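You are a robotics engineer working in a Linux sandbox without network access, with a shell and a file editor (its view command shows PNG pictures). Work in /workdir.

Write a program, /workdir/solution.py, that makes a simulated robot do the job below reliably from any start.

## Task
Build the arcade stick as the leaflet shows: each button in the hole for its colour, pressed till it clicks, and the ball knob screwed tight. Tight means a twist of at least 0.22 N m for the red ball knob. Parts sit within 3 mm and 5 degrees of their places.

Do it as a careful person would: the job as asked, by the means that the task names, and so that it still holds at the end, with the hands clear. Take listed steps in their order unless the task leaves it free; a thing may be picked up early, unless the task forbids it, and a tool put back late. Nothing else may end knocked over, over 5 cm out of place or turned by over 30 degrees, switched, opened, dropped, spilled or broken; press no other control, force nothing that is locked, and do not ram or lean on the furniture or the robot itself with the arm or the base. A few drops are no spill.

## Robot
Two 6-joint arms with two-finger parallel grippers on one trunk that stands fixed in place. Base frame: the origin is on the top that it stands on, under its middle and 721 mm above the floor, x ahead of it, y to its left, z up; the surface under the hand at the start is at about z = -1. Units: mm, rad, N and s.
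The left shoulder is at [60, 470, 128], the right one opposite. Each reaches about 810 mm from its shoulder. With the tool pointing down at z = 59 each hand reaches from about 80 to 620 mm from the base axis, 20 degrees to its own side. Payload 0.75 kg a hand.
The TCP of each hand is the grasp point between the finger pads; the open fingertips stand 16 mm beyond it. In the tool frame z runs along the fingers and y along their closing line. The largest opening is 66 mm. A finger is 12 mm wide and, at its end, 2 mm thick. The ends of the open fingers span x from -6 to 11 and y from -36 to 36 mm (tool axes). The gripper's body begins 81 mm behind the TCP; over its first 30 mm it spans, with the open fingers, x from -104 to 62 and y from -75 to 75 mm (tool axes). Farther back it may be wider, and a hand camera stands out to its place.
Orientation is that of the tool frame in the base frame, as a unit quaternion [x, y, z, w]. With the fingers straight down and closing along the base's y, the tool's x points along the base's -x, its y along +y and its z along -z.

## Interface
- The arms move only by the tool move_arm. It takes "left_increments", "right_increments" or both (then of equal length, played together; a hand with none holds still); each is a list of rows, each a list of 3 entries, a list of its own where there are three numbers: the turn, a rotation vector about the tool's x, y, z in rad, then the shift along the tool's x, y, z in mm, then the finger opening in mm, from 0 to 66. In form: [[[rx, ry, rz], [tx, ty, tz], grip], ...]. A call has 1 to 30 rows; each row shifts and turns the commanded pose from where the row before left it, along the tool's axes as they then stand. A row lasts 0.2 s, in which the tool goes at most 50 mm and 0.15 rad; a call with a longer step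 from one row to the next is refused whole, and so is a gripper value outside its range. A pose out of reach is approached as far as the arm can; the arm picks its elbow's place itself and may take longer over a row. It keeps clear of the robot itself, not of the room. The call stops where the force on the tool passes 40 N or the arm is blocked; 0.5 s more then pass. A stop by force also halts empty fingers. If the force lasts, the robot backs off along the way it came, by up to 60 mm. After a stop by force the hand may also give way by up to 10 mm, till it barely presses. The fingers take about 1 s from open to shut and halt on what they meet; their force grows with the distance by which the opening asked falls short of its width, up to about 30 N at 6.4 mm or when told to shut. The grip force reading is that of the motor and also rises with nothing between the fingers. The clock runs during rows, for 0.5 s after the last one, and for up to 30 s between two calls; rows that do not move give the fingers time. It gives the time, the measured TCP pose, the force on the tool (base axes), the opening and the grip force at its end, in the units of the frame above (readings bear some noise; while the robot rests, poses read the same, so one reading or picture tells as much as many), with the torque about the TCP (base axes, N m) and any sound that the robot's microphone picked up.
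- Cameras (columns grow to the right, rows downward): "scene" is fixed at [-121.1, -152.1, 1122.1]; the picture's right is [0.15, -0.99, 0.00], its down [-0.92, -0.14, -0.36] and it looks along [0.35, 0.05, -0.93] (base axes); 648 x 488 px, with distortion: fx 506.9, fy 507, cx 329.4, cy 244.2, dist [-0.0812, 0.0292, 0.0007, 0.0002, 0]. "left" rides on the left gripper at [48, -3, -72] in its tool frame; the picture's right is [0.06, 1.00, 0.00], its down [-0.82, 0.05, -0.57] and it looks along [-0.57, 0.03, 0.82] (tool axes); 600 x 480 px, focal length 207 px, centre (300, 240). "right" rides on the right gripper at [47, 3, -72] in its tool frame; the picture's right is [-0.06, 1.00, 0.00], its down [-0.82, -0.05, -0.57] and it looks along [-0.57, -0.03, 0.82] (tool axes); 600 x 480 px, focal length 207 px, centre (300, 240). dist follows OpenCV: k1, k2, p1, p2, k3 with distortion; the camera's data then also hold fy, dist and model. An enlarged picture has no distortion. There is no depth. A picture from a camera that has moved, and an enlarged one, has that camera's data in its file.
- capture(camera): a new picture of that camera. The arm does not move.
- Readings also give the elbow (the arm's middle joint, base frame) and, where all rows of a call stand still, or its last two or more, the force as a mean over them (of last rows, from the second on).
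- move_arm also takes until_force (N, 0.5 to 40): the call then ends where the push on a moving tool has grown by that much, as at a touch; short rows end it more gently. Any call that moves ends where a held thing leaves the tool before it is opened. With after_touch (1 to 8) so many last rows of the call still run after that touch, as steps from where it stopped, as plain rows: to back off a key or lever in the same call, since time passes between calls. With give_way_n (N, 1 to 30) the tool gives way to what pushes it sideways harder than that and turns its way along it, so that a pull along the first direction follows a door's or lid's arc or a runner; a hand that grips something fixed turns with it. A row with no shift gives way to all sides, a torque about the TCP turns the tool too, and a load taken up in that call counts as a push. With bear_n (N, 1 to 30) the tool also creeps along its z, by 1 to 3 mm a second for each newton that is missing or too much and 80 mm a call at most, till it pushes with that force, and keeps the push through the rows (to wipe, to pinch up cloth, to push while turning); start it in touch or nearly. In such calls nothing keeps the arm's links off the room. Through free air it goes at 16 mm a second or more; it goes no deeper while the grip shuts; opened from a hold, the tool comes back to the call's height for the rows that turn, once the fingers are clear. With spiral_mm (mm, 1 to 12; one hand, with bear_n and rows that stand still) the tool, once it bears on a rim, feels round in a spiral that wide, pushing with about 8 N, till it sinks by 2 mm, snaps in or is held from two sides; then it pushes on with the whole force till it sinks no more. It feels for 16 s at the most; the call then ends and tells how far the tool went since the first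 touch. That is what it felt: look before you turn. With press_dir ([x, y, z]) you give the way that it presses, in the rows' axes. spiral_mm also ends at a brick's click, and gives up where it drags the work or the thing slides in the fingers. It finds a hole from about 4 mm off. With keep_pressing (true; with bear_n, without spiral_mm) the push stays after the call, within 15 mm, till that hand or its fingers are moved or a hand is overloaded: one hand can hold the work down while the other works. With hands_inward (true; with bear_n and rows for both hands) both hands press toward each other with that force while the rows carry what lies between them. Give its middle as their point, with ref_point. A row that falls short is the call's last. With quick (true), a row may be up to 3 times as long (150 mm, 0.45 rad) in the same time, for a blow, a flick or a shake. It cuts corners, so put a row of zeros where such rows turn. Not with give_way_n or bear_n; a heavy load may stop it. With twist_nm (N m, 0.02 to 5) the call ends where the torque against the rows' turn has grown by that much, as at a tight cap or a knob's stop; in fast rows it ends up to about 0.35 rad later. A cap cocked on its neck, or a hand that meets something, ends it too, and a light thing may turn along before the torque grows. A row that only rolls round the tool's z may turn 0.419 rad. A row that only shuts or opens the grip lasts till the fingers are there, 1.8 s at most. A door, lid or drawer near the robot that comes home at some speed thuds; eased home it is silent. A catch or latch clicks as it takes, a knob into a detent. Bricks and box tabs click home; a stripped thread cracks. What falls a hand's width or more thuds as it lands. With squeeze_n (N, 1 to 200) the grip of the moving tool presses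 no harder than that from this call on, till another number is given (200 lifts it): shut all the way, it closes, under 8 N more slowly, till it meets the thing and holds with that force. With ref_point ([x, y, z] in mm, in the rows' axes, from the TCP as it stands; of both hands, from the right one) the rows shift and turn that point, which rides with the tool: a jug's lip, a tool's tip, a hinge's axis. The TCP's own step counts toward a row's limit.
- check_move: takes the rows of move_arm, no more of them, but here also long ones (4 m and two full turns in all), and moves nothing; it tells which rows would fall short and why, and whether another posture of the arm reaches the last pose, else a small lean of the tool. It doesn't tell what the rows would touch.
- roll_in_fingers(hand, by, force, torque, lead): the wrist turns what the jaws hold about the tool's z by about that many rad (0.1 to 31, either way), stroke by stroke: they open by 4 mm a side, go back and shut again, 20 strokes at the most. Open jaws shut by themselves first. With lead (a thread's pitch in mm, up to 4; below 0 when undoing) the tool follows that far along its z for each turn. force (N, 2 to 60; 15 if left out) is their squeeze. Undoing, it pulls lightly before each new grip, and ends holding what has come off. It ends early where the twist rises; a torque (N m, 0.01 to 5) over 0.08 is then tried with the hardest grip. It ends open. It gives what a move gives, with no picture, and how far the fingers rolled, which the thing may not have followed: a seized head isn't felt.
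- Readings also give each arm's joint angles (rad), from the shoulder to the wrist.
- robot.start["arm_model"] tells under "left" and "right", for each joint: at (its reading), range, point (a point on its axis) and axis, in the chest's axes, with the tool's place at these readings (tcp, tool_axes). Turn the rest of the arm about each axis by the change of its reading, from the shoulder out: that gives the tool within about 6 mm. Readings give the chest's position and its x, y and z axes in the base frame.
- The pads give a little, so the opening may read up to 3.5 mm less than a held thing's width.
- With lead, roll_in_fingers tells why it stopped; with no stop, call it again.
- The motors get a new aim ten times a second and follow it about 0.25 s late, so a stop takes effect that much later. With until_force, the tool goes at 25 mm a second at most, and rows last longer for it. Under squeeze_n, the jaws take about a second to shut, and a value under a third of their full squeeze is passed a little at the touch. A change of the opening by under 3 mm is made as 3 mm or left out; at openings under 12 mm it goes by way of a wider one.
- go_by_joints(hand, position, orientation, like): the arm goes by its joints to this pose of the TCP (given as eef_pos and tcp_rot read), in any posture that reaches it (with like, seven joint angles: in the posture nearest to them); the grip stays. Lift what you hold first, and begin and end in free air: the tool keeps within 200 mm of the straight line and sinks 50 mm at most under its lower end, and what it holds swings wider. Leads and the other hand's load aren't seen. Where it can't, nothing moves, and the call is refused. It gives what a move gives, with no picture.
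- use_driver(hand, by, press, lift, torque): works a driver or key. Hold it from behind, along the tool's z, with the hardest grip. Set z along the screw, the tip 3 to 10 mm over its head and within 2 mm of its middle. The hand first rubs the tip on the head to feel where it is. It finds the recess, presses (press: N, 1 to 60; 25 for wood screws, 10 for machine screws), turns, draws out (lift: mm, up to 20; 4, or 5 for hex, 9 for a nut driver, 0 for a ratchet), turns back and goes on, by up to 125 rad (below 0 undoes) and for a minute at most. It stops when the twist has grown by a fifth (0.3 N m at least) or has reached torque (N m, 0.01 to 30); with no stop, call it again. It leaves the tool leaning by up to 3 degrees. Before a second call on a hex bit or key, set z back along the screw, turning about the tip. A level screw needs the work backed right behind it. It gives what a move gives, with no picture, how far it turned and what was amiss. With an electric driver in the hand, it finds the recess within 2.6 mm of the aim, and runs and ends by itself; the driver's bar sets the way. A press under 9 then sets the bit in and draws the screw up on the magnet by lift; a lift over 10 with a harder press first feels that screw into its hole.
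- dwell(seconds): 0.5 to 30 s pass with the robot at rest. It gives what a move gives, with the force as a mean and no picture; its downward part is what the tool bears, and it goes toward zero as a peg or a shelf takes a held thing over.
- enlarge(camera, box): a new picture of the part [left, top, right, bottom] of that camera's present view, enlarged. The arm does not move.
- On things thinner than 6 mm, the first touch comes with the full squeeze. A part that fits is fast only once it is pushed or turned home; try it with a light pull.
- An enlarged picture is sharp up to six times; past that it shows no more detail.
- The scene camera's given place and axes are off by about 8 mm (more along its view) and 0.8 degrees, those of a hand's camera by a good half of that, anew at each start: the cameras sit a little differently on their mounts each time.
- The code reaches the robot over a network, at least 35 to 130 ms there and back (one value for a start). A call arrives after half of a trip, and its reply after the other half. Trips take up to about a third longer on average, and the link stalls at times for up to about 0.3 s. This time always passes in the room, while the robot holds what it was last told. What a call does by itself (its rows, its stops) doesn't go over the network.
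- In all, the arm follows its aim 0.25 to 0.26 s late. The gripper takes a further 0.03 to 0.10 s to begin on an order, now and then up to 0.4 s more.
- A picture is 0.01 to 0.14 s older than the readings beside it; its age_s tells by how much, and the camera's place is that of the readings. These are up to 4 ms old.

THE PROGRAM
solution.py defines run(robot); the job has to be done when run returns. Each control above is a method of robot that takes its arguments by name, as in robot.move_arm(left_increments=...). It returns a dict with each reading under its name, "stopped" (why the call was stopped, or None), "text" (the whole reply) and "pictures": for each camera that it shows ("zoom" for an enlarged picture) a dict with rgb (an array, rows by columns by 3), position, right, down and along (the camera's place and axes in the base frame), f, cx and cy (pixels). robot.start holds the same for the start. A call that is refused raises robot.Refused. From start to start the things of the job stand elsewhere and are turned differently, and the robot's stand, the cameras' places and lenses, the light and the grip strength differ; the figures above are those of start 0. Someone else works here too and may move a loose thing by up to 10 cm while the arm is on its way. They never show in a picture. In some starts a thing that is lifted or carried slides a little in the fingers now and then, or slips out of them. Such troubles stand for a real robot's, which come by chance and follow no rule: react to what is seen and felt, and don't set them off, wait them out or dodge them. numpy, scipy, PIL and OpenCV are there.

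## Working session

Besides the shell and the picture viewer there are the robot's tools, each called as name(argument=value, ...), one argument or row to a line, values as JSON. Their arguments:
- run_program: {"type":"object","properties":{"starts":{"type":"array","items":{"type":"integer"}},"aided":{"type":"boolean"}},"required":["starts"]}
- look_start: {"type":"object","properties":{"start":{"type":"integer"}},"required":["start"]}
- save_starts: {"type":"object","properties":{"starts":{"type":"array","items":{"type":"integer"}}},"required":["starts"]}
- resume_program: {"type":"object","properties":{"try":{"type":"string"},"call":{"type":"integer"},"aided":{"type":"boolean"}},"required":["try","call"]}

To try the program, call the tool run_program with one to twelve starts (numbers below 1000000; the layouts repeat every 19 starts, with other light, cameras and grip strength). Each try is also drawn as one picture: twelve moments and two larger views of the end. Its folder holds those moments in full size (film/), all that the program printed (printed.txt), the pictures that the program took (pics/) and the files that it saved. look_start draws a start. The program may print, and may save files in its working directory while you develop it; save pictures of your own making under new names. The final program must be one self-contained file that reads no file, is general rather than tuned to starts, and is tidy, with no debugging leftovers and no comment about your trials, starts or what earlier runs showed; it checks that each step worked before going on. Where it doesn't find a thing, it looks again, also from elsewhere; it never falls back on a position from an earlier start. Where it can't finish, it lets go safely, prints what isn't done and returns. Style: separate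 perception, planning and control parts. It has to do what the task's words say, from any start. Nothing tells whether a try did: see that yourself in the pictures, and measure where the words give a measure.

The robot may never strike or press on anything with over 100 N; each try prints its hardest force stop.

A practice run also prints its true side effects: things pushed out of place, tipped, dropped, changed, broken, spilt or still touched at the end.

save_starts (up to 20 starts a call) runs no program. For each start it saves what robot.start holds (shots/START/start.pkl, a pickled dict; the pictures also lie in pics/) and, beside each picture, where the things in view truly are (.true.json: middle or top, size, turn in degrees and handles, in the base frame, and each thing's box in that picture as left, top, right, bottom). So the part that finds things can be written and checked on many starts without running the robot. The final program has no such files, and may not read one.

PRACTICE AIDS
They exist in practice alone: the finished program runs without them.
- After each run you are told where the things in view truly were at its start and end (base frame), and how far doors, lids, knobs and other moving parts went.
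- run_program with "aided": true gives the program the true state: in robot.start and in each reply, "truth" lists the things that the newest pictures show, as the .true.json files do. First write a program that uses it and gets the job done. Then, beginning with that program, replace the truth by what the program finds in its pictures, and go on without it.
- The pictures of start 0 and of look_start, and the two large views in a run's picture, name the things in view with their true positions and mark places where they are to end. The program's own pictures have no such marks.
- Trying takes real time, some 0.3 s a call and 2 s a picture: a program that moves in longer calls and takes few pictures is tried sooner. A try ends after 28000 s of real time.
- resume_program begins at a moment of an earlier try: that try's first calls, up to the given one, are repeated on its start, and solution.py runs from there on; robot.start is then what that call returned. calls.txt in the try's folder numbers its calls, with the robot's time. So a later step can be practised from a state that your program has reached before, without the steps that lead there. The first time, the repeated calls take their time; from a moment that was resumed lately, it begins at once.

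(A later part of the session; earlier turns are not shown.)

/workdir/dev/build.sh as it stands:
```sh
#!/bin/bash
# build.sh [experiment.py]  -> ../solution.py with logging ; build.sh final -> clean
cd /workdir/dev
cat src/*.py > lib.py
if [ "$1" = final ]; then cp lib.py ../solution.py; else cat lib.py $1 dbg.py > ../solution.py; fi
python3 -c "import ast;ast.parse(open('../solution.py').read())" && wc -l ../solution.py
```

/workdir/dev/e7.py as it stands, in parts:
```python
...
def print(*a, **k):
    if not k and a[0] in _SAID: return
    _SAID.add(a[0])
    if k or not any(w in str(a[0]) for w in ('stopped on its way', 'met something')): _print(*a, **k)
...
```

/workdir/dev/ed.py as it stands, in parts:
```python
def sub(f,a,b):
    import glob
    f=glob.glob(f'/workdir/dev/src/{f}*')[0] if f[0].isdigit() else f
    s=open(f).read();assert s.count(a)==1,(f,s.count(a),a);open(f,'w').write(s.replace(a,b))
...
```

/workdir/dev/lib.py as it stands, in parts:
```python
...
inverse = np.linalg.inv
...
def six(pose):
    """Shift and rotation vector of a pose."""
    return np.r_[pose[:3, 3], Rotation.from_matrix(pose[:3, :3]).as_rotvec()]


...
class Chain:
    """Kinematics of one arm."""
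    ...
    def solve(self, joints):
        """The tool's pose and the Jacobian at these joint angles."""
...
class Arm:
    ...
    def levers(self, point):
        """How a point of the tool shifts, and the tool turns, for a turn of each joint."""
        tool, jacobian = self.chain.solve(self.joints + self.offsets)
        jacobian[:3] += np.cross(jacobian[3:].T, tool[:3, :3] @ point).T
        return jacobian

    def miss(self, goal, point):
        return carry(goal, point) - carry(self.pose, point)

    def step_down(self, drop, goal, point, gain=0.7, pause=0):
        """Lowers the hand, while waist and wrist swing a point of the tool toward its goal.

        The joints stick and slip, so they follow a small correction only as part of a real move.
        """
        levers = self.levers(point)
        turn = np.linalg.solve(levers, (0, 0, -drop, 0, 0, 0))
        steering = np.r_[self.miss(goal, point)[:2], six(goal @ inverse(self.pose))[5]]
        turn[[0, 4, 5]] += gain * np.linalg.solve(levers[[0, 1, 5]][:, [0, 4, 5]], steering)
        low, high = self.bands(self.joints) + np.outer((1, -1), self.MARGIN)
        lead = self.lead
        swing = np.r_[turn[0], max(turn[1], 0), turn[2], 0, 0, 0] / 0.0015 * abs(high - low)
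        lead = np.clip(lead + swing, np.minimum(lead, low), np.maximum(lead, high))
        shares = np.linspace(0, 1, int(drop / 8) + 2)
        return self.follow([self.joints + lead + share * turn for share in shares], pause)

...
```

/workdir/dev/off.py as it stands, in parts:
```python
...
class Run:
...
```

```bash
cd /workdir/dev && cat src/30_plan.py
```

```text
# ======================================================================================
# Planning
# ======================================================================================

HOVER = 32.0            # a hand looks at a part from this far over its grip
OFFER = 20.0            # and at a held part's place from this far over the entry
CARRY_CLEARANCE = 16.0  # room left under a travelling hand or its load
LEANS = (0, 0.2, 0.35, 0.5, 0.65)
BENDS = (0.85, 0.7, 0.62)  # of the elbow: a straighter arm moves in jerks; the last is the least
STANDING = (0, 0.15, -0.15, 0.3, -0.3)                    # slants at which a part settles upright
LYING = (1.45, -1.45, 1.2, -1.2, 1.7, -1.7, 1.95, -1.95)  # and on its side
LOOKOUT = 150.0         # a hand that looks round stays over this height
BASE_RADIUS = 100.0
STANDS = [((0, 0), 60, 700), ((60, 470), 75, 160), ((60, -470), 75, 160)]


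@dataclass
class Grip:
    """How a part is taken: by which arm, at what heading, and with what lean of the tool."""

    arm: object
    heading: float
    lean: float


def column(centre, radius, low, high):
    """Points on an upright cylinder."""
    heights = np.linspace(low, high, int((high - low) / max(6, radius / 3)) + 2)
    return RoundShape([(radius, z) for z in heights], DARK).hull() + (*centre[:2], 0)


def surface_points(item):
    if item.kind.role != "rest":
        return item.hull()
    grid = itertools.product(np.linspace(-0.5, 0.5, 29), np.linspace(-0.5, 0.5, 5), (0, 1))
    return carry(item.pose, np.array(list(grid)) * item.kind.shape.size)


def obstacles(scene, without=None):
    """What a hand must keep clear of, as one cloud of points for each thing."""
    scale, plate = scene.scale, scene.case[2, 3]
    grid = itertools.product(np.linspace(-1, 1, 49), np.linspace(-1, 1, 35), (0,))
    clouds = [carry(scene.case, np.array(list(grid)) * (*PLATE_HALF, 0) * scale)]
    for place, height in [(SHAFT, SHAFT_HEIGHT)] + [(pin, PIN_HEIGHT) for pin in PINS]:
        clouds.append(column(carry(scene.case, np.r_[place, 0] * scale), 4.5, plate,
                             plate + height * scale))
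    return clouds + [surface_points(item) for item in scene.loose + scene.assembled()
                     if item is not without]


def room_round_hand(points, tool, opening):
    """About how far the nearest of the points is from the hand."""
    x, y, z = carry(inverse(tool), points).T
    up, out = FINGERTIP[2] - z, abs(y) - opening / 2
    finger = np.max([-up, -out, (out - 1.9 - 0.44 * up) * 0.9, x - 8.7 - 0.2 * up,
                     (-1.1 - 0.38 * up - x) * 0.93, up - 100], axis=0)
    knuckle = np.max([42 - up, -out, out - 42, x - 22, -40 - x, up - 100], axis=0)
    body = np.max([97 - up, abs(y) - 78, x - 62, -104 - x, up - 220], axis=0)
    return min(finger.min(), knuckle.min(), body.min())


def room_to_robot(tool):
    """About how far the hand is from the trunk and the arms' bases."""
    return min(room_round_hand(column(centre, radius, 0, height), tool, WIDEST)
               for centre, radius, height in STANDS)


def crowding(clouds, tool, opening):
    """A cost that grows as the hand, here or on its way down, gets near things."""
    rooms = np.array([min(room_round_hand(cloud, raised(tool, height), opening) for height in (0, 25))
                      for cloud in clouds])
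    return 6 * (np.sum(np.exp(-np.maximum(rooms, -4) / 2.5)) + np.exp(-max(room_to_robot(tool), -40) / 10))


def radial_heading(arm, point):
    return bearing(point - arm.chain.shoulder)


def reaches(arm, pose, bend=0.42):
    """Whether the arm gets there clear of its base, its elbow so bent and its wrist off the stops."""
    if norm((carry(pose, WRIST_OUTLINE) - arm.chain.shoulder)[:, :2], axis=1).min() < BASE_RADIUS:
        return False
    joints = arm.posture(pose)
    return joints is not None and bend < joints[2] < 2.9 and joints[4] > 0.35 and abs(joints[5]) < 2.4


def lowest_tip(tool):
    return carry(tool, FINGER_END)[:, 2].min()


def points_down_enough(tool):
    """Whether the fingertips are about level, and the rest of the hand is above them."""
    return (tool[2, 2] < -0.72 and abs(tool[2, 1]) < 0.45
            and carry(tool, BODY_CORNERS)[:, 2].min() > lowest_tip(tool) + 12)


def hold_for(kind, lean):
    """A part's pose in the tool frame when the tool leans so far from the part's axis."""
    depth = max(kind.waist - kind.tips - 4.9 * abs(np.sin(lean)), 1.0) / max(np.cos(lean), 0.5)
    return (frame(FINGERTIP - depth * np.array([0.1, 0, 1]))
            @ inverse(pointing_down(kind.waist * UP, 0, lean)))


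def tool_for(pose, heading, hold):
    """The tool's pose at which a held part has the place and the axis of a pose."""
    return frame(pose[:3, 3], toppling(pose)) @ frame(turn=heading * UP) @ inverse(hold)


def aligned(kind, pose, heading):
    """The heading itself for a turned part; for the bar, the nearest one along it."""
    if kind.role != "rest":
        return heading
    return heading + wrapped(2 * (yaw(pose) - heading)) / 2


def headings_for(arm, kind, pose):
    if kind.role == "rest":
        return wrapped(yaw(pose) + np.array([0, np.pi]))
    return radial_heading(arm, pose[:3, 3]) + np.radians(np.arange(-120, 121, 10))


def best_grip(arm, kind, pose, hold, clouds, margin, rise, liked, bend):
    """The heading at which a hand best holds a part at a pose, with its cost, or None.

    The fingers open by margin beyond the part, and the hand has to reach rise mm over it.
    """
    options = []
    for heading in headings_for(arm, kind, pose):
        tool = tool_for(pose, heading, hold)
        if points_down_enough(tool) and reaches(arm, tool, bend) and reaches(arm, raised(tool, rise)):
            cost = crowding(clouds, tool, 2 * kind.shape.radius + margin) + 60 * tool[2, 1] ** 2
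            options.append((cost + 0.7 * wrapped(heading - liked) ** 2, heading))
    return min(options, default=None)


def pick_heading(arm, scene, item, lean, bend):
    """The heading for taking an upright part, or None; the hand's bulk is kept off the far edge."""
    liked = (radial_heading(arm, item.middle) - 2 * arm.outward * np.pi / 2) / 3
    best = best_grip(arm, item.kind, item.pose, hold_for(item.kind, lean), obstacles(scene, item),
                     14, HOVER, liked, bend)
    return best[1] if best and best[0] < 25 else None


def place_heading(arm, scene, kind, pose, hold, rise, bend=BENDS[-1]):
    best = best_grip(arm, kind, pose, hold, obstacles(scene), 8, rise,
                     radial_heading(arm, pose[:3, 3]), bend)


def fitting_heading(arm, scene, step, hold, bend=BENDS[-1]):
    return place_heading(arm, scene, step.kind, scene.place_of(step, step.seat + 1), hold,
                         step.entry - step.seat + OFFER, bend)


def plan_direct(arms, scene, item, step, leans, bend):
    """A grip that takes the item straight to its place, or None."""
    for lean, arm in itertools.product(leans, arms):
        if fitting_heading(arm, scene, step, hold_for(item.kind, lean), bend) is not None:
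            heading = pick_heading(arm, scene, item, lean, bend)
            if heading is not None:
                return Grip(arm, heading, lean)
    return None


def plan_relay(arms, scene, item, spot):
    """A grip that takes the item to a spot from which it can be taken anew, or None."""
    for bend, lean, arm in itertools.product(BENDS[:-1], LEANS, arms):
        heading = pick_heading(arm, scene, item, lean, bend)
        if None not in (heading, place_heading(arm, scene, item.kind, spot,
                                               hold_for(item.kind, lean), OFFER, bend)):
            return Grip(arm, heading, lean)
    return None


def slanted(kind, slant):
    """A part tipped about its y axis, resting on the origin."""
    item = Item(kind, frame(turn=(0, slant, 0)))
    return frame((-item.middle[0], 0, -item.hull()[:, 2].min())) @ item.pose


def plan_set_down(arm, scene, kind, hold, spot, slants=STANDING + LYING):
    """A heading and an attitude in which a held part can be left on a spot, or None."""
    for attitude in (slanted(kind, slant) for slant in slants):
        heading = place_heading(arm, scene, kind, spot, hold @ inverse(attitude), OFFER)
        if heading is not None:
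            return heading, attitude
    return None


def plan_righting(arms, scene, item, spot):
    """A grip by which a tumbled item can be stood on a spot, or at least laid there, or None.

    The hand leans one way to take the item and the other way to leave it.
    """
    leans = sorted(np.linspace(-2.7, 2.7, 55),
                   key=lambda lean: max(abs(lean) - 0.15, tilt(item.pose) - abs(lean)))
    for slants, lean, arm in itertools.product((STANDING, LYING), leans, arms):
        heading = pick_heading(arm, scene, item, lean, BENDS[-1])
        if heading is not None and plan_set_down(arm, scene, item.kind, hold_for(item.kind, lean),
                                                 spot, slants):
            return Grip(arm, heading, lean)
    return None


def plan_take(arms, scene, item, step):
    """The grip that is best for getting an item to its place, or None.

    A hand that would have to lean or stretch much leaves the item on the plate for the other.
    """
    if tilt(item.pose) > TUMBLED:
        return plan_righting(arms, scene, item, free_spot(arms, scene, item))
    handy = LEANS[:2] if step.kind.role == "button" else LEANS[:3]
    plans = [lambda: plan_direct(arms, scene, item, step, handy, BENDS[0]),
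             lambda: plan_direct(arms, scene, item, step, LEANS[:3], BENDS[0]),
             lambda: plan_direct(arms, scene, item, step, LEANS, BENDS[1])]
    plans.insert(1 if step.kind.role == "button" and not scene.over_plate(item.middle) else 3,
                 lambda: plan_relay(arms, scene, item, free_spot(arms, scene, item)))
    return next(filter(None, (plan() for plan in plans)), None)


def plan_visit(arms, scene, step):
    """A grip with which an empty hand gets at a part that has been put on, or None."""
    touch = scene.place_of(step, step.seat + step.kind.shape.height - step.kind.tips)
    leans = LEANS[:1] if step.kind.role == "ball" else LEANS
    for bend, lean, arm in itertools.product(BENDS, leans, arms):
        heading = place_heading(arm, scene, step.kind, touch, hold_for(step.kind, lean), HOVER, bend)
        if heading is not None:
            return Grip(arm, heading, lean)
    return None


def free_spot(arms, scene, item):
    """A bare place on the plate for putting an item down within reach of the arms."""
    things = KDTree(np.vstack(obstacles(scene, item)[1:] + scene.openings())[:, :2])
    shape = item.kind.shape
    spine = np.outer(np.linspace(-1, 1, 7), (shape.hull()[:, 0].max() - shape.radius, 0, 0))

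    def cost(spot):
        room = things.query(carry(spot, spine)[:, :2])[0].min() - shape.radius
        stretch = max(norm(spot[:2, 3] - arm.chain.shoulder[:2]) for arm in arms)
        return max(stretch, 500) / 40 + 30 * np.exp(-room / 8)

    places = itertools.product(np.arange(-115, 116, 10), np.arange(-72, 73, 8), (0, np.pi / 2))
    return min((scene.case @ frame(np.multiply((u, v, 0), scene.scale), turn * UP)
                for u, v, turn in places), key=cost)


def looking_at(arm, target, distance, heading, lean=0.0, ahead=0.12):
    """A tool pose whose camera has the target about the angle ahead off the tool's axis, or None."""
    tool = pointing_down((0, 0, 0), heading, lean)
    tool = tool @ frame(-arm.mount[:3, 3] - distance * np.array([-np.sin(ahead), 0, np.cos(ahead)]))
    axis = unit(np.cross(target - arm.chain.shoulder, UP))
    poses = (frame(target, swing * axis) @ tool for swing in np.arange(0, 1, 0.08))
    poses = (at_height(pose, max(pose[2, 3], LOOKOUT)) for pose in poses)
    return next((pose for pose in poses
                 if reaches(arm, raised(pose, 15)) and pose[0, 3] > 60 and room_to_robot(pose) > 10), None)


def within_reach(arm, pose):
    """The pose, drawn in toward the shoulder as far as it must be."""
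    inward = unit((arm.chain.shoulder - pose[:3, 3]) * (1, 1, 0))
    poses = [frame(inward * pull) @ pose for pull in range(0, 200, 4)]
    return next((near for near in poses if reaches(arm, near)), pose)


def route(arm, scene, goal, load=None):
    """Waypoints to a goal that take the hand and its load over whatever is on the way."""
    start, ends = arm.pose, (arm.pose, goal)
    outline = np.array([FINGERTIP + 3 * UP])
    if load:
        outline = np.vstack([outline, carry(inverse(start), load.hull())])
    spread = np.vstack([outline @ pose[:3, :3].T for pose in ends])
    width = max(55 + 180 * max(norm(pose[:2, 2]) for pose in ends),
                norm(spread[:, :2], axis=1).max() + 15)
    points = np.vstack(obstacles(scene))
    way, offsets = (goal - start)[:2, 3], points[:, :2] - start[:2, 3]
    shares = np.clip(offsets @ way / (way @ way + 1e-9), 0, 1)
    near = norm(offsets - shares[:, None] * way, axis=1) < width
    top = points[near, 2].max(initial=scene.board + 36 * scene.scale)
    height = top + CARRY_CLEARANCE - spread[:, 2].min()
    return [within_reach(arm, at_height(pose, height)) for pose in ends
            if pose[2, 3] < height - 2] + [goal]
```

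```bash
cd /workdir/dev && cat ed.py && cat off.py | head -80 && cat st.py && ls ../runs | tail -30 | tr '\n' ' '
```

```text
def sub(f,a,b):
    import glob
    f=glob.glob(f'/workdir/dev/src/{f}*')[0] if f[0].isdigit() else f
    s=open(f).read();assert s.count(a)==1,(f,s.count(a),a);open(f,'w').write(s.replace(a,b))
def cut(f,a,z,b):
    "replaces from marker a up to (not including) marker z (None = end)"
    import glob
    f=glob.glob(f'/workdir/dev/src/{f}*')[0] if f[0].isdigit() else f
    s=open(f).read();assert s.count(a)==1,(f,s.count(a),a);i=s.index(a);j=len(s) if z is None else s.index(z,i+1);open(f,'w').write(s[:i]+b+s[j:])
from lib import *
import lib,pickle,glob,json,plot,sys,os
np.set_printoptions(precision=2,suppress=True,linewidth=200)
class Run:
    def __init__(s,name):
        s.dir=glob.glob(f'/workdir/runs/{name}')[0];s.calls,s.meta,s.notes=pickle.load(open(s.dir+'/log.pkl','rb'))
        fs=sorted(glob.glob(s.dir+'/pics/*.png'),key=lambda f:int(os.path.basename(f).split('_')[0]))
        ids=[i for i,c in enumerate(s.calls) if c[0] in('capture','enlarge')]
        s.files=dict(zip(ids[::-1],fs[::-1]));s.truth=s.calls[0][2].get('truth')
    def view(s,i,fingers=False):
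        p=dict(next(iter(s.calls[i][2]['pictures'].values())));p['rgb']=cv2.imread(s.files[i])[...,::-1];m=s.meta[i]
        v=View(p,m['pose'],m['joints'],m['opening'],m['balance']);v.bgr=p['rgb'][...,::-1].copy();v.id=i;v.side=m['side'];v.tool=m['tool']
        if not fingers:
            for o in finger_outlines(v.opening): v.hide(carry(m['tool'],o),convex=False)
        return v
def draw(v,items=(),crop=None,size=None,label=''):
    im=v.bgr;o=np.zeros(2);k=1
    if crop is not None:
        c=v.pixels(np.array(crop[0],float));h=crop[1]*v.focal/carry(inverse(v.pose),crop[0])[2];k=size/2/h;o=c-h
        im=cv2.warpAffine(im,np.array([[k,0,-o[0]*k],[0,k,-o[1]*k]]),(size,size),flags=cv2.INTER_CUBIC)
    im=im.copy()
    for (shape,pose),col in zip(items,[(255,0,255),(255,255,0),(0,255,0)]*20):
        e=shape.edges(carry(inverse(pose),v.pose[:3,3]),v)
        for p in (v.pixels(carry(pose,e.points))-o)*k:
            if abs(p).max()<5000: cv2.circle(im,tuple((p*16).astype(int).tolist()),10,col,-1,cv2.LINE_AA,4)
    cv2.putText(im,f'{v.id} {label}',(3,14),0,.45,(0,255,255),1,cv2.LINE_AA);return im
class _U(pickle.Unpickler):
    def persistent_load(s,p): return None if p=='robot' else getattr(lib,p)
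def job_at(r,n):
    cs=sorted(int(os.path.basename(f)[2:-4]) for f in glob.glob(r.dir+'/ck*.pkl'))
    return _U(open(r.dir+f'/ck{max(c for c in cs if c<=n)}.pkl','rb')).load()
def tile(ims,n=2,k=1):
    ims=[cv2.resize(i,None,fx=k,fy=k,interpolation=cv2.INTER_AREA) for i in ims];ims+=[ims[0]*0]*(-len(ims)%n)
    cv2.imwrite('/workdir/dev/t.png',np.vstack([np.hstack(ims[i:i+n]) for i in range(0,len(ims),n)]))
def state(name,n):
    "job as it was at call n (loose items from notes)"
    r=Run(name);j=job_at(r,n);K={s.kind.name:s.kind for s in j.steps}
    for a in j.arms.values():
        a._read(next(c[2] for c in r.calls[n::-1] if a.side+'_joint angles' in c[2]))
    ck=max(c for c in (int(os.path.basename(f)[2:-4]) for f in glob.glob(r.dir+'/ck*.pkl')) if c<=n);last=None
    for t in r.notes:
        if isinstance(t[1],int) and ck<t[1]<=n:
            if t[0]=='parts': j.scene.loose=[Item(K[k],p,m) for k,p,m in t[2]]
            if t[0]=='loose':
                last=Item(K[t[2][0][0]],*t[2][0][1:]);j.scene.loose=[i for i in j.scene.loose if not overlap(i,last)]+[last]
    return r,j,last
from off import *
import re,collections
M=collections.defaultdict(list);H=collections.Counter();tw=[];F=[]
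for pat in sys.argv[1:]:
  for d in sorted(glob.glob(f'/workdir/runs/{pat}_*')):
    r=Run(os.path.basename(d))
    for n in r.notes:
        if n[0] in('fitted','loose','held'): M[n[0],n[2][0][0].replace(' button','').replace('large ','')].append(n[2][0][2])
    for c in r.calls:
        if c[2].get('heard'): H[str(c[2]['heard'])]+=1
    t=[float(x) for x in re.findall(r'spin 0.07 twist (\S+)',open(d+'/out.txt').read())]
    if t: tw.append(max(t))
    F.append(max(norm(c[2][s+'_force']) for c in r.calls for s in('left','right') if s+'_force' in c[2]))
for w in('loose','held','fitted'): print(w,'; '.join(f'{k[1]} {len(v)}: '+'/'.join(f'{x:.2f}' for x in np.percentile(v,[0,10,50])) for k,v in sorted(M.items()) if k[0]==w))
print(H);print('twist',sorted(tw));print('force',np.sort(F).round())
029_start23 029_start27 029_start32 029_start35 029_start5 029_start8 030_start2 030_start3 030_start4 030_start6 030_start7 030_start9 031_start10 031_start11 031_start12 031_start14 031_start18 031_start19 032_start10 032_start11 032_start12 032_start14 032_start18 032_start19 033_start10 033_start11 033_start12 033_start14 033_start18 033_start19 
```

```bash
cd /workdir/dev && cat > q.py <<'E'
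from off import *
def sv(r,lo=0,hi=None):
    ch={s:Chain(r.calls[0][2]['arm_model'][s],np.round(r.calls[0][2]['chest position'])) for s in('left','right')}
    out=[]
    for i,c in list(enumerate(r.calls))[lo:hi]:
        if c[0]!='move_arm': continue
        s='left' if 'left_increments' in c[1] else 'right'
        q=np.array(c[2][s+'_joint angles'])[Chain.JOINTS];t,J=ch[s].solve(q)
        if t[2,3]>150: continue
        w=np.linalg.svd(J[[0,1,5]][:,[0,4,5]]*[[1],[1],[200]])[1];out.append((i,w[2]/w[0],t[2,2]))
    return np.array(out)
print(sv(Run('033_start12'),170,177))
for d in sorted(glob.glob('../runs/029_*')):
    o=sv(Run(os.path.basename(d)));print(d,np.percentile(o[:,1],[0,5,50]))
E
python3 q.py
```

```text
[[170.     0.03  -0.53]
 [171.     0.02  -0.52]
 [172.     0.02  -0.49]
 [173.     0.02  -0.48]
 [174.     0.    -0.51]
 [176.     0.14  -0.43]]
../runs/029_start0 [0.29 0.31 0.36]
../runs/029_start1 [0.3  0.31 0.36]
../runs/029_start13 [0.3  0.3  0.36]
../runs/029_start15 [0.3  0.31 0.36]
../runs/029_start16 [0.28 0.3  0.36]
../runs/029_start17 [0.31 0.31 0.37]
../runs/029_start23 [0.28 0.29 0.35]
../runs/029_start27 [0.29 0.3  0.35]
../runs/029_start32 [0.3  0.31 0.36]
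../runs/029_start35 [0.29 0.29 0.36]
../runs/029_start5 [0.27 0.31 0.35]
../runs/029_start8 [0.29 0.3  0.35]
```

```bash
cd /workdir/dev && python3 - <<'E'
from ed import *
sub('40','''        steering = np.r_[self.miss(goal, point)[:2], six(goal @ inverse(self.pose))[5]]
        turn[[0, 4, 5]] += gain * np.linalg.solve(levers[[0, 1, 5]][:, [0, 4, 5]], steering)
''','''        weights = np.diag([1, 1, 200])
        steering = np.r_[self.miss(goal, point)[:2], six(goal @ inverse(self.pose))[5]]
        steering = np.linalg.lstsq(weights @ levers[[0, 1, 5]][:, [0, 4, 5]], weights @ steering,
                                   rcond=0.15)[0]
        turn[[0, 4, 5]] += np.clip(gain * steering, -0.03, 0.03)
''')
E
./build.sh; ./lg 033_start12 120 180 | cut -c1-170
```

```text
2192 ../solution.py
120 held 120 0.98 waist [0.7,-0.2,8.3] tilt [0.2,-0.4] open 31.6
121 move l [261,64,128] err [-0.3,-0.1,-0.6] F [-3,6,-2] foot [-0.4,-0.1,63] 
122 held 122 0.94 waist [0.8,-0.2,8] tilt [0.2,-0.4] open 31.6
123 case 123 (408,393,[0.9,-0.1,0,-1,-0.5,-0.1])
124 down 5.7 err [-0.5,0.3,12.9] F [1,-1,2] foot [-0.5,0.3,59] 
125 down 6.4 err [-0.4,0.3,6.4] F [1,-0,2] foot [-0.4,0.3,52.5] 
126 down 6.4 err [-0.4,-0,0.4] F [-0,-1,4] foot [-0.4,-0,46.5] 
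127 down 7.4 err [-0.6,-1.5,-0.7] F [1,-4,12] foot [-0.6,-1.5,42.9] 
128 held 128 1.0 waist [1,-0.3,6.1] tilt [0.2,-0.4] open 31.6
128 set down [188.7,74.9,41.7] (-42,0.0)
129 move l [190,75,81] err [-0.1,0.5,-0.9] F [1,-1,2]  
130 held 130 1.0 waist [1,-0.2,5] tilt [0.2,-0.4] open 30.8
131 down 5.4 err [-0.1,0.5,11.3] F [2,-2,2]  
132 down 5.7 err [0.1,-0,6] F [1,-1,2]  
133 down 6.0 err [-0,-1,-0.2] F [1,-1,2]  
134 down 4.8 err [-0.3,-0.7,1.6] F [1,-2,14]  
135 relax F [0.1,1.2,-0.9]  
136 open 40.9 40.6 0.0  
137 move l [189,75,93] err [-0.3,0.4,-1.1] F [-0,0,-4]  
138 move l [228,159,181] err [1.3,-0.8,-0.6] F [4,-6,1]  
140 move l [106,118,181] err [-0.8,-0.6,-0.2] F [0,-1,3]  
141 inspected [139,141] [('ball knob',188,74,42,1,'tilt0.01?'),('ball knob',185,70,71,0.71,'tilt2.62')] ('TRUE','arcade stick case',[91,-102,-17],0.0)
141 take left [185.4,69.9,71.1] heading -122.6 lean -1.9
143 move l [190,82,103] err [1.1,-0.1,0.3] F [1,-1,3]  
144 loose 144 0.98 d [1.1,0.4,-0] over board 68.1
145 down 6.6 err [0.5,0.3,26] F [0,-1,2]  
146 down 6.5 err [0.6,0.6,19.7] F [1,-0,3]  
147 down 6.6 err [0.5,0.6,13.3] F [1,-1,3]  
148 down 6.7 err [0.2,-0.2,6.5] F [0,0,2]  
149 down 6.5 err [-0.6,-0.6,-0.2] F [2,-1,2]  
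150 move l [189,83,83] err [1.3,-0.3,-0.5] F [4,-5,-2]  
151 down 7.2 err [1.9,-0.5,10.5] F [-0,-1,2]  
152 down 5.3 err [2.9,-0.2,18.3] F [-1,-0,4]  
153 down 6.1 err [2.6,0.3,28.9] F [1,-1,3]  
154 down 5.8 err [0.5,-0,28.5] F [1,-1,2]  
155 down 5.7 err [0.6,0.6,24.8] F [-0,-0,3]  
156 down 6.2 err [-1,0.9,13.3] F [1,-1,2]  
157 down 6.6 err [5.5,3.2,39] F [1,-1,3]  
158 down 5.6 err [1.7,0.8,25.9] F [1,1,2]  
159 down 6.5 err [-0.2,0.6,14] F [1,0,2]  
160 down 7.0 err [1.6,1.1,25.5] F [-1,-1,3]  
161 down 6.4 err [0.7,0.6,10.1] F [1,-0,1]  
162 down 5.0 err [2.3,1.2,17] F [1,-1,3]  
163 down 5.7 err [0.8,-0.9,-2.8] F [-0,1,15]  
164 move l [188,84,85] err [0.5,0.6,0.7] F [3,-5,-3]  
165 down 5.2 err [0.7,-0.3,12.8] F [0,-0,2]  
166 down 6.4 err [3.2,-0.1,9.6] F [-1,-2,2]  
167 down 4.8 err [-0.7,-0.1,-3.1] F [0,5,10]  
168 move l [187,82,84] err [-0.3,-0.7,0.2] F [-1,-1,-3]  
169 down 5.1 err [2.2,-3.1,16.2] F [0,-2,2]  
170 down 5.4 err [3.8,0.6,34.2] F [-1,-0,2]  
171 down 5.7 err [2.5,-0.4,32] F [0,-1,2]  
172 down 6.4 err [0.6,0,31.6] F [0,-0,2]  
173 down 6.3 err [0.3,0.8,27] F [-1,-1,2]  
174 down 6.7 err [-0.5,0.6,15.1] F [1,-1,3]  
175 down 5.0 err [-17.9,136.7,131.5] F [-0,-2,2]  
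176 down 6.0 err [-31.5,82.7,31.6] F [-2,-2,3]  
177 STOPPED stopped in row 9 (left hand): the force on the tool passed its limit at 48 N (the readings are from after the stop); the commanded pose is now the measured on
178 down 6.3 err [-38.8,55.4,-42.2] F [0,1,-2]  
179 relax F [-0.7,-0.3,-1.7]  
180 open 0.0 0.4 0.0  
180 SETBACK the fingers did not close on it
```

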